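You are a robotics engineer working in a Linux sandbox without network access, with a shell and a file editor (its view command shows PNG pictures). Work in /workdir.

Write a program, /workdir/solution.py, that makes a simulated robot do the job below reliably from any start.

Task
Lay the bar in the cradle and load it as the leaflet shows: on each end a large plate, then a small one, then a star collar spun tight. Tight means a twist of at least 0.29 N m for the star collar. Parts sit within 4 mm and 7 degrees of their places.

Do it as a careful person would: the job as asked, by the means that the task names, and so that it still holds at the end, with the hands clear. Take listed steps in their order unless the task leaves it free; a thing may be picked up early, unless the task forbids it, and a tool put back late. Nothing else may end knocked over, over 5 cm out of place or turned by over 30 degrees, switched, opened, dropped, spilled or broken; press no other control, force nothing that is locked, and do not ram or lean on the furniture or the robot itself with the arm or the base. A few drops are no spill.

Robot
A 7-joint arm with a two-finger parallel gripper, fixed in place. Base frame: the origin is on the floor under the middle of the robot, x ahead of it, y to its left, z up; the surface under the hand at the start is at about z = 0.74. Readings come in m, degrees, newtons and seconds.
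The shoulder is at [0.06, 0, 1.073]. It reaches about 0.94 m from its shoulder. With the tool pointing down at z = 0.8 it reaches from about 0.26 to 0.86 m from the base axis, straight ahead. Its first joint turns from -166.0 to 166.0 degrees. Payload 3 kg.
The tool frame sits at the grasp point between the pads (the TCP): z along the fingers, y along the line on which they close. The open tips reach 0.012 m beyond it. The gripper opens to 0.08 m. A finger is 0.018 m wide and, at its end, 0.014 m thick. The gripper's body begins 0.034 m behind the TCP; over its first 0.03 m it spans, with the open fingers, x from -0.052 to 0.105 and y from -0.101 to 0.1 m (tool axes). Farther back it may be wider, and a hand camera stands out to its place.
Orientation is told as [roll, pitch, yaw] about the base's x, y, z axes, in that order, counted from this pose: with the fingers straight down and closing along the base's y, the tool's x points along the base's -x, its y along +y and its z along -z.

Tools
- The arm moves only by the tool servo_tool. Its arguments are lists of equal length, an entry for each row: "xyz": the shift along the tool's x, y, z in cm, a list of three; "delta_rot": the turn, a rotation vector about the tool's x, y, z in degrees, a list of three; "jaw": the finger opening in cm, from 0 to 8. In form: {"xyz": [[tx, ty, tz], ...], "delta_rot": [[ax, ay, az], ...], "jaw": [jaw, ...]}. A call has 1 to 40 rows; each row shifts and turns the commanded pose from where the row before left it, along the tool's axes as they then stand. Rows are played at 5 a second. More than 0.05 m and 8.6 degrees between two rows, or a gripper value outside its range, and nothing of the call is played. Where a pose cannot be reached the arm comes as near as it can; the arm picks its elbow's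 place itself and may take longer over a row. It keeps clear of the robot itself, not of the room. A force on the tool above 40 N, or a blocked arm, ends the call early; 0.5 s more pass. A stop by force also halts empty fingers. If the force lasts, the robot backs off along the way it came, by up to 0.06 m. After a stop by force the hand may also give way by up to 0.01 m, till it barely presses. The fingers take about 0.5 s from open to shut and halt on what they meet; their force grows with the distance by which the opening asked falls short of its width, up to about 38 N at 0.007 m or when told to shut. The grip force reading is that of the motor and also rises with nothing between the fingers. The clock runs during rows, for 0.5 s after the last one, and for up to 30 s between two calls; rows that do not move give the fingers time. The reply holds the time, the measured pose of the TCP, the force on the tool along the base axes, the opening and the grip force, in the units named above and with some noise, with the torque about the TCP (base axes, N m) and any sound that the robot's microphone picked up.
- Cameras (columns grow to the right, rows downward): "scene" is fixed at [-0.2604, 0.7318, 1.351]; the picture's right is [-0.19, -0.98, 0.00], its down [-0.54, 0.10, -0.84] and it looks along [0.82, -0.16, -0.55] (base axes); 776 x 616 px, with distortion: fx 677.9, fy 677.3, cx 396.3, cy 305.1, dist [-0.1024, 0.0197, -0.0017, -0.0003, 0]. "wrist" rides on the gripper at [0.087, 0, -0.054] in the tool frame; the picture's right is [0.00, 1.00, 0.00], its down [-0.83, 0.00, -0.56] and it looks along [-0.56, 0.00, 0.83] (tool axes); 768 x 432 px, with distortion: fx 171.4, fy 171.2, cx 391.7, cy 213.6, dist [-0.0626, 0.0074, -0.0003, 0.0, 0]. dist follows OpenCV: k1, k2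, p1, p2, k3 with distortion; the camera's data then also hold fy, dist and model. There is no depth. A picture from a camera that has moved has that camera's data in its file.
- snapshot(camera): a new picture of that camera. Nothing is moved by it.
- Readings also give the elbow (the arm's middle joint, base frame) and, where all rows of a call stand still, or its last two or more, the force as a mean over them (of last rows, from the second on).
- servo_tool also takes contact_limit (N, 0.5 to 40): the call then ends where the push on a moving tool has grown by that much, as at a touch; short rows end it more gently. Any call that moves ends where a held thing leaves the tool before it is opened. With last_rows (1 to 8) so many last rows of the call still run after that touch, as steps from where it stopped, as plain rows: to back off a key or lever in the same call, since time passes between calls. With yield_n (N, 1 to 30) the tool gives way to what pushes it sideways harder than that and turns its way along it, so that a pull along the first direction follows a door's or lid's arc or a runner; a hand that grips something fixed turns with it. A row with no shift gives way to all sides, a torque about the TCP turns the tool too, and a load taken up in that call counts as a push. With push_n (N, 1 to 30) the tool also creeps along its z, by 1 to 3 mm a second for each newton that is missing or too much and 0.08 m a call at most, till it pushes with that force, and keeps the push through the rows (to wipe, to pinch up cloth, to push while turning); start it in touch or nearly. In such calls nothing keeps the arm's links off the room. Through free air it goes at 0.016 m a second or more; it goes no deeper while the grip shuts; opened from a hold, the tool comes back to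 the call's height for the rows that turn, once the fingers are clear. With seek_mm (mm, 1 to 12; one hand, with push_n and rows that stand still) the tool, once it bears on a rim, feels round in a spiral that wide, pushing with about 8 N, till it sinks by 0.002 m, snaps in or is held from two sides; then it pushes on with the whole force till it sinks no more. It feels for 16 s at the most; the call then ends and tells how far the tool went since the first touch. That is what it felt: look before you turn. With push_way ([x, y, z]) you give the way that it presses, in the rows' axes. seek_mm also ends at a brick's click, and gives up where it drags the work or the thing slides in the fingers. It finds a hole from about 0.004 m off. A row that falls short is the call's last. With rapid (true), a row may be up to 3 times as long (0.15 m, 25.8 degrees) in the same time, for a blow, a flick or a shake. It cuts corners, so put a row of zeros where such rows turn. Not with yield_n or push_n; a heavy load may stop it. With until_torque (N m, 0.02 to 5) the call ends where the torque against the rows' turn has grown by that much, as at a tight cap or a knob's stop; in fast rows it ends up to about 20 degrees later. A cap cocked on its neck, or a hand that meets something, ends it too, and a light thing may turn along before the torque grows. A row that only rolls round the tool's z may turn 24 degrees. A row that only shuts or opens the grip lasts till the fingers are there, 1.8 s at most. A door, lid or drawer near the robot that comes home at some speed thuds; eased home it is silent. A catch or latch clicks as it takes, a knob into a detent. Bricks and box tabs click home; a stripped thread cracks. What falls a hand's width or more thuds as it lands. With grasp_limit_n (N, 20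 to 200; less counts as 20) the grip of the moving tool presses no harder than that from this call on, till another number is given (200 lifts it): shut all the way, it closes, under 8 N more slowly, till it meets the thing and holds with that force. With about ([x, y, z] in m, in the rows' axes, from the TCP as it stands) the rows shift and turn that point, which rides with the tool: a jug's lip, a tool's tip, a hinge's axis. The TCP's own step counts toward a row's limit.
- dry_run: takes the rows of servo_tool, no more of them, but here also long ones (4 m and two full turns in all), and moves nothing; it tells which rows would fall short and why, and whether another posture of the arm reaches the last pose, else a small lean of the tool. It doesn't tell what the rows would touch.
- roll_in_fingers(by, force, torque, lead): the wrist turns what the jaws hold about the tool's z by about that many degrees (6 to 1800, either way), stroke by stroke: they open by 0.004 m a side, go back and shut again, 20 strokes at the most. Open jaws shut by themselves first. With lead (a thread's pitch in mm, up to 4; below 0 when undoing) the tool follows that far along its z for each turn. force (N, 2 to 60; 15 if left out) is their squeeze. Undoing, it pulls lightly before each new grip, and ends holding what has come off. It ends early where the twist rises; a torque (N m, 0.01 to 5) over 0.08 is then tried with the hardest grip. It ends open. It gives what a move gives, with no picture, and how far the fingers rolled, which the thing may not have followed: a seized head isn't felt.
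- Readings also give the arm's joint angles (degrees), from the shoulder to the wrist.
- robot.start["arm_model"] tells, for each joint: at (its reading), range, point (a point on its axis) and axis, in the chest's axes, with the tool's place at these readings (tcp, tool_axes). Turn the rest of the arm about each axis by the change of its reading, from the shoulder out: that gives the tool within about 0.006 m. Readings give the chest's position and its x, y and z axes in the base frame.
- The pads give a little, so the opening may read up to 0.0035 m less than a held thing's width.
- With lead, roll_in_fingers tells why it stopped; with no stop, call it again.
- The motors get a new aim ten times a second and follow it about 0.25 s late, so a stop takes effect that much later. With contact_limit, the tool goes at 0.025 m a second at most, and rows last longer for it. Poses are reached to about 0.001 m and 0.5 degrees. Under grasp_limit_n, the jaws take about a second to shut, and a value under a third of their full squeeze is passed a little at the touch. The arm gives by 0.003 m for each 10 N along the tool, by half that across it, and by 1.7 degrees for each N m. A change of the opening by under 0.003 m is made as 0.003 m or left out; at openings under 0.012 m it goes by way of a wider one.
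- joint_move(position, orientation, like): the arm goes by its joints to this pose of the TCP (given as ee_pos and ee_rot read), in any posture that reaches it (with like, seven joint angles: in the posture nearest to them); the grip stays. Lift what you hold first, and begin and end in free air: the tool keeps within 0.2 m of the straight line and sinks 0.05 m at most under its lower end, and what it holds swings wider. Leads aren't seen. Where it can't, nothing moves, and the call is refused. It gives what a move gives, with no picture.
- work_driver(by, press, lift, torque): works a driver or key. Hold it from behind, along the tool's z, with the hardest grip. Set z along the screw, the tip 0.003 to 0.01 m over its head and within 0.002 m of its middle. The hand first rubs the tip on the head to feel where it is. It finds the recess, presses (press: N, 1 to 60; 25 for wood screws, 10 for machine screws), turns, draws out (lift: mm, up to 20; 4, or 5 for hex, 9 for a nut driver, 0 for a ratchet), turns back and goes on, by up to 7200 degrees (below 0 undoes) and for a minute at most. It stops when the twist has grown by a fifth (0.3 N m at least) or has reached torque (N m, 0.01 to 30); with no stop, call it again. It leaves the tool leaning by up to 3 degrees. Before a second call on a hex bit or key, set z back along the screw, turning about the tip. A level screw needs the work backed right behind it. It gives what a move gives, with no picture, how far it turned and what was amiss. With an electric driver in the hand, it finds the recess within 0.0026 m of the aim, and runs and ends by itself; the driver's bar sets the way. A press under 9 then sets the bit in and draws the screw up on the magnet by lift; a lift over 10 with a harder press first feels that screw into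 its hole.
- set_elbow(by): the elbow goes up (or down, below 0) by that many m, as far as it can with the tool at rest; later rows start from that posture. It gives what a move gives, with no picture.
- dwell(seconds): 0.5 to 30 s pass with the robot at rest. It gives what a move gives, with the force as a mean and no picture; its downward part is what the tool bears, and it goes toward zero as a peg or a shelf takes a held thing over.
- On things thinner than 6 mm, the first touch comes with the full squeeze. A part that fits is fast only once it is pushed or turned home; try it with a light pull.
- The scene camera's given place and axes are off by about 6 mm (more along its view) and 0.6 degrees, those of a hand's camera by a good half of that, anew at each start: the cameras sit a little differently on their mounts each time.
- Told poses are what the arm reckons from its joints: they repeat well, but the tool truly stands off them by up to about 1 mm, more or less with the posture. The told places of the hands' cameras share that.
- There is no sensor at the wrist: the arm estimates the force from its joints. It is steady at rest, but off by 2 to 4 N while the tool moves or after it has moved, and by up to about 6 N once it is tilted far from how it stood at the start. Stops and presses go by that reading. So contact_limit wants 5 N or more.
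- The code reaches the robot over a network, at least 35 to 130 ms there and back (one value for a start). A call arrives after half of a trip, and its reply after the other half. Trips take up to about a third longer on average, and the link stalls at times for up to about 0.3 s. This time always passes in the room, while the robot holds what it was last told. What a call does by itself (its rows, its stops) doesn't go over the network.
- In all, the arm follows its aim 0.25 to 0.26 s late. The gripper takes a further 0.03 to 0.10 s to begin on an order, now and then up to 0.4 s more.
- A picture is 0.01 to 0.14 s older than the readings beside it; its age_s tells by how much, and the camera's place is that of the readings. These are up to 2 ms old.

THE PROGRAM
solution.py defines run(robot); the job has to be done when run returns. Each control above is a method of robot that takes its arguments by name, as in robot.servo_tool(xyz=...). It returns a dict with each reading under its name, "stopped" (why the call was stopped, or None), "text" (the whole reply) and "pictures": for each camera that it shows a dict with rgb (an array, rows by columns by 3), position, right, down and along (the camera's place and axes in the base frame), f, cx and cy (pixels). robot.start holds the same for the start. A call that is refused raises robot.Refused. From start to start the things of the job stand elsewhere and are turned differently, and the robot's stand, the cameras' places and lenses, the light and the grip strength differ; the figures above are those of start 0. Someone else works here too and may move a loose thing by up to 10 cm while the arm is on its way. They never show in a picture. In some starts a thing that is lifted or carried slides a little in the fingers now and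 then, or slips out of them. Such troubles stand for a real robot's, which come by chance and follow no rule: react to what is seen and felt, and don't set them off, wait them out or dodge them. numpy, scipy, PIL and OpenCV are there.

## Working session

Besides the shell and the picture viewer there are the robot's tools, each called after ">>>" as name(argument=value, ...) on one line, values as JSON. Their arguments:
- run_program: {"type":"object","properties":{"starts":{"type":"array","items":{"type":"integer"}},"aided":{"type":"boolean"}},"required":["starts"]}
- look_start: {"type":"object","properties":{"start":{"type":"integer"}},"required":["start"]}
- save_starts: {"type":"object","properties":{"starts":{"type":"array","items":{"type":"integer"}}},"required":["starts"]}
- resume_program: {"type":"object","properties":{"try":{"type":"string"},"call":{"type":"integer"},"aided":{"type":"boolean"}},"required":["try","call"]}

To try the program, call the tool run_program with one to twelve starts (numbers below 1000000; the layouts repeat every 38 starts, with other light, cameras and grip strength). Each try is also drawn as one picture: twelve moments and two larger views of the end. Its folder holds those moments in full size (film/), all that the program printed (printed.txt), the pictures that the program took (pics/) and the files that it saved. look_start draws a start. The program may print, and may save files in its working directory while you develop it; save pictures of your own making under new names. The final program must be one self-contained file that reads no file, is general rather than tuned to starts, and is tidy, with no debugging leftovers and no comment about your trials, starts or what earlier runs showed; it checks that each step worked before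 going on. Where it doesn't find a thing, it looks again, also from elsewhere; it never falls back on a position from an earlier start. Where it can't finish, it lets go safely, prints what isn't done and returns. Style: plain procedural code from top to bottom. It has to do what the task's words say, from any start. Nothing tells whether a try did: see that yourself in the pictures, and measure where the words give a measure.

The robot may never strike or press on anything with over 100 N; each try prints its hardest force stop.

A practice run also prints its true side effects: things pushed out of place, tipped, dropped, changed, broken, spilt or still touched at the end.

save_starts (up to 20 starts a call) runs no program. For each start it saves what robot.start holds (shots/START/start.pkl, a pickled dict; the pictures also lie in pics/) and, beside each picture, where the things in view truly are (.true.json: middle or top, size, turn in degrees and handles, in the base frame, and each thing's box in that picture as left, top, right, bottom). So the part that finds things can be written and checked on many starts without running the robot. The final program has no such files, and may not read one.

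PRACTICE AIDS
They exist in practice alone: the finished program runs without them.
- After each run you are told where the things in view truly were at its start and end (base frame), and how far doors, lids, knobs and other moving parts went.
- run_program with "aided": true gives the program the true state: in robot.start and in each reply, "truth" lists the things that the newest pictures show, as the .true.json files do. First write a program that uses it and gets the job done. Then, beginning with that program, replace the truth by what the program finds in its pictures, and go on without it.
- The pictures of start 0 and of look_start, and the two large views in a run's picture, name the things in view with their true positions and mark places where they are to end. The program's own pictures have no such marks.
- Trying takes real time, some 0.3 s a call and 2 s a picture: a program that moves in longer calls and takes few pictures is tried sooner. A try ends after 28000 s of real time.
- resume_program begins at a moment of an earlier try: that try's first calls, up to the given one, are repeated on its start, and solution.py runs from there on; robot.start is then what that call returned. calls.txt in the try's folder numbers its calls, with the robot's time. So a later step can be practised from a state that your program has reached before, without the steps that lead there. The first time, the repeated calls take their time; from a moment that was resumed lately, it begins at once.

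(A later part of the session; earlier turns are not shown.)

```bash
cd /workdir && cat src/g_run.py; cat tools/dev.py; cat tools/lg.sh; cat tools/mkexp.py; cat tools/exp_gauge.py; cat build.sh
```

```text
# ---------------------------------------------------------------- the job

def let_go(arm, scene):
    """Put back what the hand holds, open it and lift it clear."""
    for name in with_load(scene, "hand")[1:]:
        if arm.reading["width"] > 0.006:
            above = [(at_height(p, HOVER + 0.05), R) for p, R in (arm.aim, arm.taken)]
            move(arm, *way(*above), shifted(arm.taken, 0.04 * UP))
            move(arm, arm.taken, step=0.005, rest=1, contact_limit=10)
        scene[name].p, scene[name].on = arm.aim[0], None
    if arm.jaw == 0:
        grip(arm, min(arm.reading["width"] + 0.016, 0.08))
    move(arm, (at_height(arm.aim[0], max(arm.aim[0][2], 0.92)), arm.aim[1]), step=0.015)


def attempt(arm, scene, step, name):
    """Do a step. Where it goes wrong, find the thing again and start the step anew."""
    arm.misses = []
    for tries in range(7):
        try:
            if tries:
                let_go(arm, scene)
                if scene[name].on != "cradle" or tries % 2 == 0:
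                    find_again(arm, scene, name)
            return step(arm, scene, name)
        except (Trouble, arm.robot.Refused) as trouble:
            print(f"Trouble with the {name}: {trouble}.")
    raise Trouble(f"the {name} could not be put in its place")


def run(robot):
    arm = SimpleNamespace(robot=robot, reading=robot.start, aim=tool_pose(robot.start), jaw=0.08,
                          shift=np.zeros(3), hold=None, taken=None, misses=[])
    steps = [("lay", lay_bar, "bar")]
    for verb, step, kind in (("load", load_plate, "large plate"), ("load", load_plate, "small plate"),
                             ("load", load_collar, "collar"), ("tighten", tighten_collar, "collar")):
        steps += [(verb, step, f"{side} {kind}") for side in ("right", "left")]
    scene = {}
    try:
        scene = survey(arm)
        while steps:
            attempt(arm, scene, *steps[0][1:])
            steps.pop(0)
        print("The dumbbell is loaded and both collars are tight.")
    except (Trouble, robot.Refused) as trouble:
        print(f"Stopped: {trouble}. Not done:", ", ".join(f"{verb} the {name}" for verb, _, name in steps))
    let_go(arm, scene)
    move(arm, (at_height(arm.aim[0], 1.0), arm.aim[1]), jaw=0.08)


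# ======================= dev only =======================
import pickle, traceback, builtins, time as _time, base64
np.set_printoptions(precision=4, suppress=True, linewidth=200)
D = {"truth": None, "calls": 0, "pics": 2, "fits": []}
def log(*a):
    with open("log.txt", "a") as f: builtins.print(*a, file=f)
def print(*a):
    if "notes" in D and str(a[0]).startswith("Trouble"): D["notes"].append("!" + a[0].split(": ", 1)[1].replace("the ", "").replace("right ", "").replace("left ", "")[:28] + "@%d" % D["calls"])
    else: builtins.print(*a)
    log("PRINT", *a)
class Spy:
    def __init__(s, r): s.r = r; s.start = r.start; s.Refused = r.Refused
    def __getattr__(s, k):
        def call(**kw):
            r = getattr(s.r, k)(**kw); D["calls"] += 1
            if "truth" in r and k == "snapshot": D["truth"] = r["truth"]
            if k == "snapshot":
                r["pictures"][kw["camera"]]["call"] = D["calls"]; log("  [%d] snap %s" % (D["calls"], kw["camera"])); return r
            extra = [l for l in r["text"].split("\n") if not l.startswith(("t:", "ee_", "force:", "wrist_t", "width", "grip_f", "joint", "elbow", "chest", "pictures", "stopped in", "stops so", "mean f"))]
            log("  [%d] %s n%d j%.1f t%.0f p" % (D["calls"], k[:5], len(kw.get("xyz", [])), kw.get("jaw", [0])[0], r["t"]), r["ee_pos"], r["ee_rot"], "F", r["force"], "w", r["width"], r["grip_force"], "q", np.round(r["joint angles"]).astype(int).tolist(), ("STOP " + r["stopped"][:150]) if r["stopped"] else "", " | ".join(extra)[:300])
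            return r
        return call
def truth_of(name, p):
    key = {"large plate": "large", "small plate": "small"}.get(name.split(" ", 1)[-1], name.split(" ")[-1])
    T = D["truth"]; T = (T["things"] if isinstance(T, dict) else T) or []
    T = [t for t in T if key in t["name"]]
    return min(T, key=lambda t: np.linalg.norm((t["centre"] - p)[:2])) if T else None
def err(name, thing):
    t = truth_of(name, thing.p)
    if not t: return "%s at %s yaw %.1f" % (name, thing.p, heading(thing.R[:, 0]))
    d = (thing.p - t["centre"]) * 1e3; flat = name.endswith(("cradle", "stand")); u = unit(thing.R[:, 0] * [1, 1, 0] + 1e-9)
    return "%s err ax %.1f lat %.1f z %.1f yaw %.1f tilt %s" % (name, d @ u, d @ np.cross(UP, u), 0 if flat else d[2], wrap(heading(u) - t["yaw"] - (0 if flat else 90), 180), t["tilt"])
_fit = best_fit
def best_fit(*a, **k):
    r = _fit(*a, **k); D["share"] = r[0]; D.setdefault("shares", []).append(r[0]); return r
_measure = measure
def measure(views, scene, names, freedom, *a, **k):
    before = pickle.dumps(scene); p0 = scene[names[0]].p
    D["shares"] = []
    ok = _measure(views, scene, names, freedom, *a, **k)
    D["fits"].append(dict(calls=[v["picture"].get("call") for v in views], shift=D["arm"].shift, fingers=[v["fingers"] for v in views], before=before, after=pickle.dumps(scene), names=names, freedom=freedom, k=k, truth=D["truth"], share=D["share"]))
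    log("MEASURE#%d" % (len(D["fits"]) - 1), ok, "/".join("%.2f" % s for s in D["shares"]), "moved %.1f" % (1e3 * np.linalg.norm(scene[names[0]].p - p0)), "; ".join(err(n, scene[n]) for n in names[:2]))
    return ok
_any_pose = any_pose
def any_pose(views, shape, place, others, seeds):
    score, p, R = r = _any_pose(views, shape, place, others, seeds)
    t = truth_of({id(BAR): "bar", id(LARGE): "a large plate", id(SMALL): "a small plate", id(COLLAR): "a collar"}[id(shape)], p)
    tilt = np.degrees(np.arccos(abs(R[2, 0])))
    log("POSE %.2f" % score, p, "tilt %.0f" % tilt, "true", t and (np.round(1e3 * (p - t["centre"])), t["tilt"]))
    if "notes" in D: D["notes"].append("[%.2f z%.0f t%.0f r%.2f e%.0f]" % (score, 1e3 * (p[2] - TABLE), tilt, reach(p), 1e3 * np.linalg.norm(p - t["centre"]) if t else -1))
    D.setdefault("poses", []).append(dict(calls=[v["picture"].get("call") for v in views], shift=D["arm"].shift, fingers=[v["fingers"] for v in views], shape=shape, place=place, others=others, seeds=seeds, true=t, found=r))
    pickle.dump(D["poses"], open("poses.pkl", "wb"))
    return r
_choose = choose
def choose(scene, name, grips, misses):
    g = _choose(scene, name, grips, misses); t = scene[name]; pose = t.p + t.R @ g.p, t.R @ g.R; pts = obstacles(scene, [name])
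    log("CHOOSE", name, t.on, "cost %.0f" % g.cost, "hand %.1f fingers %.1f" % (1e3 * clearance(pts, pose, HAND), 1e3 * clearance(pts, pose, fingers(g.opening, g.width))), "stretch %.3f roll %.0f" % wrist_room(pose), "lean %.0f" % np.degrees(np.arccos(min(1, -pose[1][2, 2]))))
    return g
def traced(f):
    def g(*a, **k):
        if a and hasattr(a[0], "robot"): D["arm"] = a[0]
        log(">>", f.__name__, *[x for x in a if isinstance(x, (str, int, float))], "call", D["calls"])
        if f.__name__ in CHECKPOINTS and len(a) > 1:
            pickle.dump(({k: v for k, v in vars(a[0]).items() if k not in ("robot", "reading")}, a[1:]), open("state_%d.pkl" % D["calls"], "wb"))
        r = f(*a, **k)
        if f.__name__ == "survey":
            for n, t in r.items(): log("   ", err(n, t))
        elif f.__name__ in ("find", "search"): log("<<", f.__name__, [(round(x[0], 2), x[1].round(3).tolist(), round(heading(x[2][:, 0]))) for x in r])
        elif isinstance(r, (float, int, bool, str)): log("<<", f.__name__, r)
        if f.__name__ == "wring_collar": D.setdefault("twists", []).append("%s%.2f" % (a[2][0], r))
        return r
    return g
CHECKPOINTS = ("lay_bar", "load_plate", "load_collar", "tighten_collar", "find_again", "stand_up")
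for _n in CHECKPOINTS + ("survey", "take", "start_on_bar", "view_collar", "stroke_collar", "wring_collar", "look_round", "find", "search", "let_go"):
    if _n in globals(): globals()[_n] = traced(globals()[_n])
_run = run
def run(robot):
    t0 = _time.time()
    try: (globals().get("experiment") or _run)(Spy(robot))
    except Exception: print(traceback.format_exc()[-700:])
    finally:
        pickle.dump(D["fits"], open("fits.pkl", "wb")); print("calls", D["calls"], "real %.0f" % (_time.time() - t0), *D.get("twists", []))
#!/bin/bash
# lg.sh run from to  -> compact log lines between calls
awk -v a=$2 -v b=$3 '{ if (match($0,/^  \[[0-9]+\]/)) n=substr($0,4,RLENGTH-4)+0; if (n>=a && n<=b) print }' runs/$1/log.txt | grep -v "snap wrist\|>> search\|>> find" | sed 's/servo //; s/np.float64//g; s/, /,/g; s/ tilt [0-9]*//g; s/stopped in //; s/(the readings.*//; s/; the commanded.*//' | cut -c1-${4:-170}
import sys,base64
run,call,body=sys.argv[1:4]
b=base64.b64encode(open(f'runs/{run}/state_{call}.pkl','rb').read()).decode()
open('/tmp/exp.py','w').write(f'''
def restore(robot):
    a, rest = pickle.loads(base64.b64decode("{b}"))
    arm = SimpleNamespace(robot=robot, reading=robot.start, **a); D["arm"] = arm; D["calls"] = {call}
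    return (arm, *rest)
'''+open(body).read())

_tighten = tighten_collar
def gauge(arm, scene):
    total = 0
    for n in ("left collar", "right collar"):
        view_collar(arm, scene, n); total += flats_angle(scene, n)
    return total
def tighten_collar(arm, scene, name):
    if "g" not in D: D["g"] = gauge(arm, scene)
    _tighten(arm, scene, name)
    g = gauge(arm, scene); D.setdefault("twists", []).append("D%.1f" % wrap(g - D["g"], 60)); D["g"] = g
#!/bin/bash
# build.sh [dev [experiment.py]]
cd /workdir; cat src/*.py > solution.py
[ -n "$2" ] && cat $2 >> solution.py
[ -n "$1" ] && cat tools/dev.py >> solution.py
python -m py_compile solution.py && wc -l solution.py
```

```bash
cd /workdir && grep -n "PRINT" runs/050_start101/log.txt | head -20; ls runs/050_start101 | head -40; python tools/wr2.py 050_start66 v | tail -60
```

```text
127:PRINT Trouble with the right small plate: stopped in row 5: the held thing left the tool; the commanded pose is now the measured one.
192:PRINT Trouble with the right small plate: the place is out of reach.
227:PRINT Trouble with the right small plate: the place is out of reach.
262:PRINT Trouble with the right small plate: the place is out of reach.
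297:PRINT Trouble with the right small plate: the place is out of reach.
332:PRINT Trouble with the right small plate: the place is out of reach.
367:PRINT Trouble with the right small plate: the place is out of reach.
368:PRINT Stopped: the right small plate could not be put in its place. Not done: load the right small plate, load the left small plate, load the right collar, load the left collar, tighten the right collar, tighten the left collar
375:PRINT calls 233 real 986
calls.txt
film
film.png
fits.pkl
log.txt
pics
poses.pkl
printed.txt
solution.py
state_112.pkl
state_124.pkl
state_136.pkl
state_148.pkl
state_160.pkl
state_172.pkl
state_184.pkl
state_196.pkl
state_208.pkl
state_22.pkl
state_220.pkl
state_38.pkl
state_54.pkl
state_6.pkl
state_64.pkl
state_76.pkl
state_83.pkl
state_88.pkl
start66 r a-12 G22 0 pre 0 0 2 w -1
     F ax -0 | lat -7 | up 4 
     P ax 1 | lat -3 | up 2
start66 r a-21 G22 0 pre 3 0 -0 w -7
     F ax -1 | lat -8 | up 6 
     P ax 0 | lat -3 | up 1
start66 r a-20 G22 0 pre 1 0 -1 w -26
     F ax -0 | lat -11 | up 9 
     P ax 3 | lat -2 | up 3
start66 r a-22 G22 0.31 pre -1 -0 1 w 42 40 44 44
     F ax 2 1 0 3 3 4 | lat -1 5 9 10 13 15 16 15 15 15 21 | up -1 1 5 10 12 14 10 12 14 17 9 
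     P ax 1 1 1 2 2 3 | lat -1 -2 -2 -2 -3 -3 -3 -3 -3 -3 -3 | up 0 0 1 0 0 -1 -4 -5 -6 -7 -11
start66 r a-21 G22 0 pre 2 1 2 w -9
     F ax -1 | lat -8 | up 5 
     P ax 1 | lat -2 | up 2
start66 r a-20 G22 0.29 pre 1 -2 0 w 23 21 23 16
     F ax 0 1 1 0 1 | lat -3 5 9 11 13 14 14 16 15 18 | up -0 3 4 9 11 13 13 14 14 9 
     P ax 1 1 1 2 2 | lat -1 -1 -2 -2 -2 -2 -2 -2 -2 -3 | up -0 0 -0 -0 -0 -1 -3 -4 -6 -10
start66 r a-25 G22 0 pre -0 1 1 w -15
     F ax 1 | lat -6 | up 5 
     P ax 2 | lat -2 | up 2
start66 r a-19 G22 0.40 pre 1 0 0 w 40 36 33 33
     F ax 0 1 0 1 1 1 | lat -3 3 9 10 12 14 15 16 17 14 15 18 | up -0 2 4 7 10 11 12 12 14 17 20 13 
     P ax 1 1 1 1 2 3 | lat -1 -2 -3 -2 -2 -2 -3 -3 -2 -3 -3 -3 | up -0 0 0 -0 -1 -2 -3 -5 -6 -7 -7 -12
start66 l a-0 G22 0.43 pre 2 -1 2 w 35 31 27
     F ax 0 3 3 3 2 | lat -1 9 14 18 17 15 20 18 15 | up -1 5 10 11 11 14 16 18 10 
     P ax -0 -0 -0 -0 -0 | lat -1 -2 -2 -2 -2 -2 -2 -2 -2 | up 0 0 -0 -3 -4 -4 -6 -7 -12
start66 l a-2 G22 0.33 pre 3 1 -1 w 33 25 23
     F ax 0 2 3 3 | lat -2 6 17 18 17 16 14 20 | up -1 4 8 11 13 16 12 14 
     P ax 0 0 0 0 | lat -0 -2 -2 -2 -2 -2 -2 -2 | up 0 -0 -1 -2 -3 -3 -7 -9
start66 l a3 G22 0.56 pre 1 0 1 w 44 44 48
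     F ax 0 2 4 4 4 | lat -1 8 18 17 16 19 19 19 14 | up 1 6 12 13 13 17 20 22 13 
     P ax 0 -0 0 1 0 | lat -0 -2 -2 -2 -2 -2 -2 -2 -2 | up 0 0 -0 -3 -4 -4 -5 -5 -11
start66 l a8 G22 0.50 pre 0 1 0 w 40 38 40 31
     F ax 1 2 2 3 3 | lat -2 8 15 14 18 17 18 19 19 9 | up -1 7 12 12 13 15 17 21 23 9 
     P ax -0 -0 0 0 0 | lat -1 -2 -2 -2 -3 -3 -3 -2 -2 -3 | up 1 0 -0 -2 -4 -5 -6 -7 -7 -15
```

```bash
cd /workdir && cat src/b_models.py src/c_vision.py
```

```text
# ---------------------------------------------------------------- shapes
# A shape is a list of convex solids, each with its material. Its x runs along the bar or the bore.

PRONG = ((0.0147, 0.07), (0.024, 0.07), (0.024, 0.096), (0.019, 0.096), (0.0147, 0.089))
LOBE = [(0, 0)] + [(0.0231 + 0.003 * np.cos(np.radians(6 * a))) * level(a)[:2] for a in range(-30, 31, 5)]
CRADLE = ([("green", box(-0.065, 0.065, -0.08, 0.08, 0, 0.0102))]
          + [("green", box(s * 0.042, s * 0.0537, -0.024, 0.024, 0.01, 0.07)) for s in SIDES]
          + [("green", np.array([[s * x, t * y, z] for x in (0.042, 0.0537) for y, z in PRONG]))
             for s in SIDES for t in SIDES])
BAR = ([("black", lathe(0.0139, -0.0558, 0.0558))]
       + [("chrome", lathe(0.0218, s * 0.0558, s * 0.0612)) for s in SIDES]
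       + [("chrome", lathe(0.0118, s * 0.0612, s * 0.1078)) for s in SIDES])
LARGE = [("teal", lathe(0.046, -0.0065, 0.0065, bevel=0.0015))]
SMALL = [("orange", lathe(0.036, -0.0058, 0.0058, bevel=0.0015))]
COLLAR = ([("chrome", np.array([[x, y, z] for x in (-0.0062, 0.0062) for y, z in LOBE]) @ turn(AXIS, a))
           for a in range(0, 360, 60)] + [("chrome", lathe(0.0175, -0.009, 0.009))])
STAND = ([("wood", box(-0.08, 0.08, -0.045, 0.045, 0, 0.006))]
         + [("wood", box(x - 0.003, x + 0.003, -0.04, 0.04, 0.006, 0.022))
            for x in (-0.062, -0.042, -0.0095, 0.0092, 0.039, 0.0645)])
LEAFLET = [("paper", lattice(np.linspace(-0.21, 0.21, 15), np.linspace(0.006, 0.32, 12), [0]) @ turn(AXIS, -54))]
HAND = [box(-0.02, 0.02, -0.1, 0.1, -0.05, -0.034), box(-0.032, 0.032, -0.1, 0.1, -0.1, -0.05),
        box(0.02, 0.105, -0.03, 0.03, -0.1, -0.034), box(-0.055, 0.055, -0.055, 0.055, -0.27, -0.064)]
PADS = np.array([[-0.0006, s * 0.0455, 0.0026] for s in SIDES])
HEADINGS = [turn(UP, a) for a in range(0, 360, 10)]

# What sets a material apart: a mix of the logarithms of red, green and blue, its least value, its fall at an edge.
TRAITS = {"teal": ((-1, 1, 0), 0.28, 0.2), "orange": ((1, -1, 0), 0.34, 0.2), "green": ((-1, 1, 0), 0.09, 0.08),
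          "black": ((0, -1, 0), 0.8, 0.25), "wood": ((0, 1, -1), 0.14, 0.09)}

# Where the parts stand in a stand, how far from the bar's middle they belong, and the thread's pitch.
SLOTS = {"large plate": np.array([-0.052, 0, 0.054]), "small plate": np.array([0, 0, 0.044]),
         "collar": np.array([0.052, 0, 0.032])}
SEATS = {"large plate": 0.0675, "small plate": 0.08, "collar": 0.0945}
BORE = 0.0128
PITCH = 0.002
TIGHT = 0.29
TRIES = [(0, 0.0003)] * 2 + [(r * level(a))[:2] for r in (0.0022, 0.004) for a in range(90, 450, 60)]


# ---------------------------------------------------------------- seeing

def ramp(x, zero, one):
    return np.clip((x - zero) / (one - zero), 0, 1)


def make_view(picture, shift=np.zeros(3)):
    """A picture with its camera, moved by shift along its own axes, and maps: of each material's colour,
    of the edges (complex, their direction doubled) and of the grey glints by which chrome shows."""
    rgb = picture["rgb"].astype(np.float32) + 4
    grey = rgb.mean(2)
    low, high = np.percentile(grey, [55, 90])
    rgb /= np.median(rgb[(grey >= low) & (grey <= high)], 0)
    log = np.log(cv2.GaussianBlur(rgb, (0, 0), 0.9))
    red, blue, light = log[..., 0] - log[..., 1], log[..., 2] - log[..., 1], log[..., 1]
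    neutral = ramp(blue, -0.13, -0.07) * ramp(red, 0.11, 0.06)
    maps = {
        "teal": ramp(red, -0.2, -0.32),
        "orange": ramp(red, 0.26, 0.36),
        "green": ramp(red, -0.05, -0.1) * ramp(red, -0.32, -0.22) * ramp(light, -0.1, -0.25),
        "black": ramp(light, -0.55, -0.8) * ramp(red, -0.12, -0.07) * neutral,
        "wood": ramp(blue, -0.07, -0.13) * ramp(red, 0.36, 0.26) * ramp(light, -0.25, -0.45),
    }
    down, right = np.gradient(log, axis=(0, 1))
    slope = right + 1j * down
    plain = slope[..., 1] * cv2.erode(neutral * ramp(red, -0.11, -0.06), np.ones((3, 3)))
    busy = gaussian_filter(abs(plain) ** 2, 4) - abs(gaussian_filter(plain ** 2, 4))
    axes = np.array([picture["right"], picture["down"], picture["along"]])
    return {"eye": np.array(picture["position"]) + shift @ axes, "axes": axes, "picture": picture, "maps": maps,
            "rgb": cv2.GaussianBlur(rgb, (0, 0), 0.6), "last_row": 325 if picture["f"] < 400 else grey.shape[0],
            "edges": (slope ** 2).mean(2) / ((abs(slope) ** 2).mean(2) + 0.015 ** 2),
            "glints": ramp(np.sqrt(abs(busy)), 0.006, 0.042), "fingers": []}


def project(view, points):
    lens = view["picture"]
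    q = (points - view["eye"]) @ view["axes"].T
    depth = np.maximum(q[..., 2], 1e-3)
    x, y = q[..., 0] / depth, q[..., 1] / depth
    k1, k2, p1, p2, k3 = lens["dist"]
    r2 = x * x + y * y
    gain = 1 + r2 * (k1 + r2 * (k2 + r2 * k3))
    pixels = np.stack([lens["f"] * (x * gain + 2 * p1 * x * y + p2 * (r2 + 2 * x * x)) + lens["cx"],
                       lens["fy"] * (y * gain + p1 * (r2 + 2 * y * y) + 2 * p2 * x * y) + lens["cy"]], -1)
    return np.where((r2 < 7)[..., None], pixels, -1.0)


def in_view(view, pixels):
    return (pixels > 1).all(-1) & (pixels < [view["rgb"].shape[1] - 2, view["last_row"] - 2]).all(-1)


def sample(image, pixels):
    return map_coordinates(image, [pixels[..., 1], pixels[..., 0]], order=1, mode="nearest")


def camera_shift(pictures, p, R):
    """How far the wrist camera is off its told place, from where the open pads show. p, R: the last tool pose."""
    grey = np.max([g / np.median(g) for g in (picture["rgb"].mean(2) for picture in pictures)], 0)
    seen = []
    for left in (260, 395):
        part = cv2.GaussianBlur(grey, (0, 0), 0.6)[240:325, left:left + 135]
        square = np.ones((5, 5))
        dark = cv2.morphologyEx((part < 0.62).astype(np.uint8), cv2.MORPH_OPEN, square)
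        count, labels, stats, _ = cv2.connectedComponentsWithStats(dark)
        if count < 2:
            raise Trouble("the finger pads do not show")
        pad = labels == 1 + stats[1:, cv2.CC_STAT_AREA].argmax()
        black, white = np.median(part[pad]), np.maximum(cv2.dilate(part, square), 0.7)
        weight = cv2.dilate(pad.astype(np.uint8), square) * ramp((part - black) / (white - black), 0.7, 0.3)
        rows, columns = np.indices(part.shape)
        seen += [left + np.average(columns, weights=weight), 240 + np.average(rows, weights=weight)]
    view = make_view(pictures[-1])
    return least_squares(lambda shift: project(view, p + PADS @ R.T - shift @ view["axes"]).ravel() - seen,
                         np.zeros(3), x_scale=1e-3).x


def silhouettes(view, solids):
    """For each solid in front of the camera: its material, rim corners, their flat image, and its distance."""
    found = []
    for material, corners in solids:
        q = (corners - view["eye"]) @ view["axes"].T
        if q[:, 2].min() > 0.01:
            flat = view["picture"]["f"] * q[:, :2] / q[:, 2:]
            ring = cv2.convexHull(flat.astype(np.float32), returnPoints=False).ravel()
            ring = np.append(ring, ring[0])
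            found.append((material, corners[ring], flat[ring], np.linalg.norm(q.mean(0))))
    return found


def outline(view, solids, others=()):
    """Points on the visible rim of the solids, with their pixel normals, material by material."""
    own = silhouettes(view, solids)
    covers = own + silhouettes(view, list(others) + view["fingers"])
    found = []
    for material, corners, flat, _ in own:
        run = np.append(0, np.cumsum(np.linalg.norm(np.diff(flat, axis=0), axis=1)))
        marks = np.linspace(0, run[-1], int(np.clip(run[-1] / 2.5, 12, 150)), endpoint=False) + 0.3
        points, ahead = (np.stack([np.interp(m, run, c) for c in corners.T], 1) for m in (marks, marks + 0.05))
        q = (points - view["eye"]) @ view["axes"].T
        spots = view["picture"]["f"] * q[:, :2] / q[:, 2:]
        pixels = project(view, points)
        keep = in_view(view, pixels) & (points[:, 2] > TABLE + 0.004)
        low, high = flat.min(0), flat.max(0)
        for other, _, rim, distance in covers:
            if rim is not flat and (rim.min(0) < high).all() and (rim.max(0) > low).all():
                side = np.diff(rim, axis=0)
                inward = np.stack([-side[:, 1], side[:, 0]], 1) / (np.linalg.norm(side, axis=1)[:, None] + 1e-9)
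                covered = (spots @ inward.T - (rim[:-1] * inward).sum(1)).min(1) > -1.0
                keep &= ~(covered & ((other == material) | (distance < np.linalg.norm(q, axis=1))))
        tangent = project(view, ahead) - pixels
        normal = np.stack([tangent[:, 1], -tangent[:, 0]], 1) / (np.linalg.norm(tangent, axis=1)[:, None] + 1e-12)
        found.append((material, points[keep], normal[keep]))
    return found


def edge_offsets(view, material, pixels, normals, span):
    """How far along each normal the material's edge lies, and how clear that edge is."""
    steps = np.arange(-span - 3, span + 3.01, 0.5)
    line = pixels[:, None] + steps[None, :, None] * normals[:, None]
    colour = np.stack([sample(view["rgb"][..., k], line) for k in range(3)], -1)
    slope = np.linalg.norm(colour[:, 7:-5] - colour[:, 5:-7], axis=-1)
    clear = np.zeros_like(slope)
    clear[:, 1:-1] = (slope[:, 1:-1] >= slope[:, :-2]) & (slope[:, 1:-1] > slope[:, 2:])
    clear *= ramp(slope / colour[:, 6:-6].mean(-1), 0.025, 0.12)
    if material in TRAITS:
        weights, least, drop = TRAITS[material]
        trait = np.log(colour) @ weights
        inside = np.maximum(trait[:, :-12], trait[:, 2:-10])
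        clear *= ramp(inside, 0.5 * least, least) * (0.15 + 0.85 * ramp(inside - trait[:, 12:], 0.2 * drop, drop))
    best = (clear * (0.2 + slope) * np.exp(-0.7 * (steps[6:-6] / span) ** 2)).argmax(1).clip(1, slope.shape[1] - 2)
    a, b, c = (slope[np.arange(len(best)), best + k] for k in (-1, 0, 1))
    fine = np.clip(0.25 * (a - c) / np.minimum(a - 2 * b + c, -1e-6), -0.25, 0.25)
    return steps[6:-6][best] + fine, clear[np.arange(len(best)), best]


def fit(views, shape, p, R, freedom, others, spans, axes=None):
    """Move a shape onto the edges in the views. Gives how much of its rim was seen there, and its pose.

    freedom is the doubt in the first guess along (mm) and about (degrees) the axes, by default its own."""
    scale = np.array(freedom, float) * np.repeat([0.001, np.pi / 180], 3)
    state, share = np.zeros(6), 0.0
    for span in spans:
        frame = R if axes is None else axes
        slopes, errors, weights = [np.zeros((0, 6))], [[]], [[]]
        for view in views:
            for material, points, normals in outline(view, placed(shape, p, R), others):
                pixels = project(view, points)
                offset, clear = edge_offsets(view, material, pixels, normals, span)
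                moves = list(frame.T) + [np.cross(axis, points - p) for axis in frame.T]
                slopes.append(np.stack([((project(view, points + 1e-5 * m) - pixels) * normals).sum(1) / 1e-5
                                        for m in moves], 1) * scale)
                errors.append(offset)
                weights.append(clear)
        slopes, errors, weights = (np.concatenate(x) for x in (slopes, errors, weights))
        if len(errors) < 10:
            return 0.0, p, R
        step = np.zeros(6)
        for spread in np.geomspace(span, 0.25 * span, 6):
            w = weights / (1 + ((errors - slopes @ step) / spread) ** 2) ** 2
            step = np.linalg.solve(slopes.T @ (slopes * w[:, None]) + 4 * np.eye(6),
                                   slopes.T @ (w * errors) - 4 * state)
        state += step
        p, R = p + frame @ (step * scale)[:3], Rotation.from_rotvec(frame @ (step * scale)[3:]).as_matrix() @ R
        share = np.mean((weights > 0.25) & (abs(errors - slopes @ step) < 1.0))
    return (share + best_match(views, shape, p[None], R, others)[0]) / 2, p, R


def best_fit(views, shape, p, R, freedom, others=(), spans=(10, 8, 6, 4, 3, 2, 2), axes=None, shifts=()):
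    """Fit from the first guess and, unless that is clearly right, from the shifts and from all doubtful sides."""
    first = fit(views, shape, p, R, freedom, others, spans, axes)
    if first[0] > 0.66:
        return first
    sides = [s * 0.0015 * doubt * axis for doubt, axis in zip(freedom, (R if axes is None else axes).T)
             for s in SIDES if doubt >= 2]
    more = [fit(views, shape, p + shift, R, freedom, others, spans[-5:], axes) for shift in [*shifts, *sides]]
    return max([first] + more, key=lambda f: f[0] + 0.03 * (f is first))


def contrast(view, shape, spots, R):
    """For each spot: the sum over the shape's rim of its colour just inside less just outside, and the count."""
    middle = spots.mean(0)
    margin = max(2.0, 0.005 * view["picture"]["f"] / np.linalg.norm(middle - view["eye"]))
    total, count = np.zeros(len(spots)), 0
    for material, points, normals in outline(view, placed(shape, middle, R)):
        if material in view["maps"]:
            pixels = project(view, spots[:, None] + points[::3] - middle)
            inside, outside = (sample(view["maps"][material], pixels + s * margin * normals[::3]) for s in SIDES)
            total, count = total + (inside - outside).sum(1), count + pixels.shape[1]
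    return total, count


def search(views, shape, centre, radius, attitudes, count=4):
    """The likeliest poses of a shape about a centre and at its height, by colour alone, best first."""
    size = np.ptp(shape[0][1], axis=0).max()
    steps = np.arange(-radius - size, radius + size, 0.006)
    grid = centre + np.stack(np.meshgrid(steps, steps, [0.0]), -1)[:, :, 0]
    pixels = [project(view, grid) for view in views]
    seen = np.array([in_view(view, px) for view, px in zip(views, pixels)])
    colour = np.array([sample(view["maps"].get(shape[0][0], view["glints"]), px) for view, px in zip(views, pixels)])
    agreed = ((colour * seen).sum(0) / np.maximum(seen.sum(0), min(2, len(views)))) ** 2
    rough = cv2.GaussianBlur(agreed, (0, 0), 2.5) - cv2.GaussianBlur(agreed, (0, 0), size / 0.012)
    rough[(np.linalg.norm(grid - centre, axis=-1) > radius) | (reach(grid) > 0.93)] = -1
    found = []
    for _ in range(count):
        distance = np.linalg.norm(grid - grid.reshape(-1, 3)[rough.argmax()], axis=-1)
        spots, scores = grid[distance < 0.5 * size], []
        for R in attitudes:
            totals, counts = zip(*(contrast(view, shape, spots, R) for view in views))
            scores.append(sum(totals) / max(sum(counts), 15))
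        k, n = np.unravel_index(np.argmax(scores), np.shape(scores))
        rough[(distance < 0.4 * size) | (np.linalg.norm(grid - spots[n], axis=-1) < 0.7 * size)] = -1
        found.append((scores[k][n], spots[n], attitudes[k]))
    found.sort(key=lambda f: -f[0])
    return [f for i, f in enumerate(found) if all(np.linalg.norm(f[1] - g[1]) > 0.7 * size for g in found[:i])]


def find(views, shape, centre, radius, attitudes=HEADINGS, count=4):
    """Poses of a shape that stands on the table, found by colour and borne out by its edges, best first."""
    found = [best_fit(views, shape, p, R, (5, 5, 0, 0, 0, 6), spans=(6, 5, 4, 3, 2, 2))
             for score, p, R in search(views, shape, centre, radius, attitudes, count) if score > 0.2]
    return sorted((f for f in found if f[0] > 0.37), key=lambda f: -f[0])


def best_match(views, shape, spots, R, others=()):
    """The spot at which a shape's rim and bore lie most along the edges in the views: the score and the pose."""
    middle, total, count = spots.mean(0), np.zeros(len(spots)), 20 * len(views)
    for view in views:
        face = corners_of(shape)[:, 0].max() * np.sign((view["eye"] - middle) @ R[:, 0])
        bore = [("bore", lathe(BORE, face, face))] * int(abs(face) < 0.01)
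        for _, points, normals in sum((outline(view, placed(part, middle, R), others) for part in (shape, bore)), []):
            pixels = project(view, spots[:, None] + points - middle)
            seen = in_view(view, pixels)
            columns, rows = np.moveaxis(np.round(pixels).astype(int) * seen[..., None], -1, 0)
            total += ((view["edges"][rows, columns] * seen) @ (normals @ [1, -1j]) ** 2).real
            count += len(points)
    return total.max() / count, spots[total.argmax()], R


def any_pose(views, shape, place, others, seeds):
    """How a fallen shape lies or leans about a place, unless one of the seeds (spots, attitude) does better."""
    corners = corners_of(shape)
    if shape is BAR:
        attitudes = [turn(UP, a) @ turn(ACROSS, tilt) for tilt in (0, 6, 15) for a in range(0, 360, 8)]
    else:
        attitudes = [turn(UP, a) @ turn(ACROSS, tilt) for tilt, step in ((90, 360), (70, 60), (45, 30), (22, 24), (0, 20))
                     for a in range(0, 360 if tilt else 180, step)]
    steps, fine = np.arange(-0.016, 0.017, 0.002), np.arange(-2, 3) * 0.0012
    seeds = seeds + [(at_height(place, TABLE + lift - (corners @ R[2]).min()) + lattice(steps, steps, [0]), R)
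                     for R in attitudes for lift in (0.001, 0.009, 0.02)]
    found = [best_match(views, shape, spots, R @ turn(AXIS, a))
             for spots, R in seeds for a in ((0, 20, 40) if shape is COLLAR else (0,))]
    for keep, size in ((10, 9), (5, 5), (3, 5)):
        found = [max((best_match(views, shape, p + lattice(fine, fine, fine), R @ rotation(size * axis))
                      for axis in (0 * UP, *np.eye(3), *-np.eye(3))), key=lambda f: f[0])
                 for _, p, R in sorted(found, key=lambda f: -f[0])[:keep]]
    return max((fit(views, shape, p, R, (3, 3, 3, 6, 6, 6), others, (3, 3, 2, 2)) for _, p, R in found),
               key=lambda f: f[0])
```

```bash
cd /workdir && tools/lg.sh 050_start101 64 112 230
```

```text
  [64] n4 j1.6 t124 p [0.5702,0.4724,0.92] [0.1,0.1,39.5] F [-0.6,0.2,1.6] w 0.016 0.2 q [47,35,-5,91,4,54,1]  
>> look_round call 64
  [65] n10 j1.6 t127 p [0.55,0.3178,1.0001] [-0.2,-0.3,-7.3] F [-0.7,1.7,0.3] w 0.016 0.1 q [48,11,-15,116,3,54,38]  
  [67] n11 j1.6 t130 p [0.4817,0.3919,1.0004] [0.2,0.0,42.9] F [-0.6,-0.3,0.5] w 0.016 0.0 q [49,9,-6,118,2,53,-1]  
  [69] n11 j1.6 t133 p [0.4149,0.4649,1.0005] [0.0,-0.3,92.9] F [-0.6,-1.6,1.4] w 0.016 0.0 q [50,10,2,116,0,53,-40]  
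  [71] n23 j1.6 t139 p [0.6041,0.4184,0.8998] [0.0,-0.2,-42.5] F [0.2,-0.6,1.2] w 0.016 0.2 q [56,37,-21,94,16,52,71]  
  [73] n15 j1.6 t142 p [0.6044,0.419,0.8995] [0.0,0.3,37.5] F [-1.4,-2.1,1.8] w 0.016 0.0 q [44,35,-8,94,6,52,-3]  
  [75] n15 j1.6 t146 p [0.6036,0.4192,0.9003] [-0.1,0.1,117.9] F [-1.0,-1.3,2.1] w 0.016 0.0 q [31,35,8,94,-6,51,-77]  
POSE 0.75 [0.606  0.4138 0.767 ] true (array([-0.,-0.,-1.]),180)
>> load_plate right small plate call 76
>> take right small plate 0.8245 call 76
CHOOSE right small plate None cost 108 hand 11.7 fingers 2.5 stretch 0.122 roll -90 lean 26
  [77] n26 j8.0 t156 p [0.6064,0.4138,0.8958] [2.8,-26.1,-40.2] F [0.4,-1.0,0.6] w 0.0796 0.0 q [74,40,-38,101,-4,40,87]  
MEASURE#18 True 0.81 moved 0.8 right small plate err ax -0.5 lat -0.3 z -1.0 yaw 0.3
  [79] n5 j8.0 t161 p [0.5909,0.424,0.8058] [2.4,-26.4,-40.0] F [-0.4,-1.7,1.6] w 0.0796 0.1 q [73,49,-34,100,-2,33,91]  
  [80] n2 j8.0 t162 p [0.5919,0.4249,0.8071] [2.4,-26.4,-40.0] F [-1.6,-2.1,1.1] w 0.0796 0.1 q [73,49,-34,100,-2,33,91]  
  [81] n6 j8.0 t164 p [0.6061,0.4144,0.7713] [2.5,-26.4,-40.0] F [1.0,0.7,3.2] w 0.0796 0.1 q [70,54,-32,98,-1,30,90]  
  [82] n2 j0.0 t166 p [0.6059,0.4141,0.7714] [2.6,-26.1,-39.6] F [0.5,0.9,2.3] w 0.0721 25.3 q [70,54,-32,98,-1,30,90]  
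  [83] n5 j0.0 t167 p [0.6061,0.4138,0.8285] [2.7,-26.1,-39.6] F [2.0,0.1,-2.6] w 0.0721 24.6 q [72,47,-34,101,-3,34,89]  
<< take True
>> stand_up right small plate call 83
  [84] n35 j0.0 t176 p [0.4745,0.4023,0.8064] [-0.6,65.1,173.3] F [0.5,-0.9,-0.2] w 0.0721 25.1 q [105,50,-51,124,-87,26,-19]  
  [85] n8 j0.0 t178 p [0.4745,0.4036,0.7763] [0.3,65.3,174.5] F [-1.0,-0.1,1.2] w 0.0721 24.4 q [103,54,-49,121,-88,26,-16] STOP row 8: the force on the tool changed by as much as was asked
  [86] n2 j7.7 t179 p [0.4745,0.4036,0.7763] [0.2,65.3,174.4] F [-0.4,0.2,1.3] w 0.0768 0.1 q [103,54,-49,121,-88,26,-16]  
  [87] n7 j7.7 t181 p [0.4445,0.4069,0.7762] [0.2,65.3,174.4] F [2.1,-0.1,2.0] w 0.0768 0.0 q [106,52,-48,124,-86,29,-17]  
  [88] n4 j7.7 t183 p [0.4439,0.4064,0.895] [0.4,65.1,174.7] F [2.2,-1.0,1.3] w 0.0768 0.1 q [114,33,-58,132,-85,33,-31]  
>> look_round call 88
  [89] n31 j7.7 t190 p [0.4609,0.2481,0.9999] [0.0,-0.1,-6.2] F [-0.2,0.5,1.6] w 0.0768 0.0 q [99,-19,-66,138,-22,52,55]  
  [91] n11 j7.7 t193 p [0.3927,0.3191,1.0] [0.2,-0.1,44.0] F [0.9,-2.0,0.5] w 0.0768 0.0 q [112,-24,-67,139,-28,54,20]  
  [93] n11 j7.7 t196 p [0.3224,0.3918,1.0001] [-0.1,0.3,94.1] F [-0.3,0.1,0.8] w 0.0768 0.1 q [132,-27,-73,137,-32,56,-14]  
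  [95] n22 j7.7 t201 p [0.4845,0.4041,0.8994] [-0.2,0.3,-36.5] F [-1.2,-1.0,1.2] w 0.0768 0.0 q [164,-42,-115,116,-47,54,110]  
  [97] n15 j7.7 t205 p [0.4843,0.4046,0.9002] [-0.2,-0.2,43.7] F [-0.1,1.1,1.3] w 0.0768 0.0 q [158,-52,-107,115,-59,62,36]  
  [99] n15 j7.7 t209 p [0.4848,0.4054,0.9001] [0.0,0.0,123.5] F [0.1,-1.3,1.4] w 0.0768 0.1 q [156,-62,-101,114,-67,70,-40]  
POSE 0.84 [0.478  0.4022 0.7738] true (array([-0., 0.,-2.]),90)
>> take right small plate 0.8245 call 100
CHOOSE right small plate None cost 0 hand 59.7 fingers 48.7 stretch 0.214 roll 42 lean 1
  [101] n9 j3.6 t216 p [0.4773,0.4016,0.8951] [-0.1,-0.7,86.1] F [0.8,0.4,1.4] w 0.0354 0.1 q [156,-58,-103,116,-64,65,-4]  
MEASURE#19 True 0.79 moved 0.6 right small plate err ax 0.2 lat -0.8 z -2.2 yaw 0.1
  [103] n3 j3.6 t219 p [0.4778,0.4023,0.8403] [0.2,-1.0,86.2] F [-1.5,0.3,1.8] w 0.0354 0.1 q [159,-61,-110,116,-69,61,-2]  
  [104] n2 j3.6 t220 p [0.4778,0.4022,0.8404] [0.2,-1.0,86.2] F [-1.4,0.3,1.8] w 0.0354 0.1 q [159,-61,-110,116,-69,61,-2]  
  [105] n5 j3.6 t222 p [0.4778,0.402,0.8012] [0.2,-0.9,85.7] F [0.4,-1.5,2.4] w 0.0354 0.1 q [161,-64,-114,115,-72,58,0]  
  [106] n2 j0.0 t224 p [0.4779,0.4022,0.8014] [0.2,-0.5,85.7] F [0.5,0.3,2.2] w 0.0116 25.1 q [162,-64,-114,114,-72,58,0]  
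  [107] n5 j0.0 t225 p [0.4779,0.4019,0.8522] [0.2,-0.4,85.7] F [-0.6,0.0,-3.0] w 0.0116 25.2 q [159,-60,-108,116,-68,62,-2]  
<< take True
>> start_on_bar right small plate 0.125 0.108 0 call 107
  [108] n9 j0.0 t227 p [0.4852,0.4604,0.872] [-0.1,-0.5,80.2] F [-1.2,2.8,-1.9] w 0.0116 24.9 q [164,-85,-92,105,-86,86,8]  out of reach,approached as far as the arm can: row 4 (row 4: joint 1 at its end (1 is at the shoulder); sh
PRINT Trouble with the right small plate: the place is out of reach.
>> let_go call 108
  [109] n10 j0.0 t230 p [0.4777,0.4028,0.841] [0.4,-0.8,85.9] F [-0.1,1.8,-0.6] w 0.0116 24.4 q [154,-84,-96,115,-86,81,2]  
  [110] n9 j0.0 t232 p [0.4772,0.4027,0.8019] [0.4,-0.8,85.9] F [0.8,-0.1,0.1] w 0.0116 24.5 q [155,-83,-102,114,-88,76,2] STOP row 9: the force on the tool changed by as much as was asked
  [111] n2 j2.8 t233 p [0.4772,0.4027,0.802] [0.4,-0.8,85.9] F [0.8,-0.2,2.8] w 0.0275 0.0 q [155,-83,-102,114,-88,76,2]  
  [112] n8 j2.8 t235 p [0.4773,0.4024,0.9196] [0.4,-0.8,85.9] F [-0.8,1.0,0.2] w 0.0275 0.1 q [153,-76,-90,114,-77,83,1]  
>> look_round call 112
```

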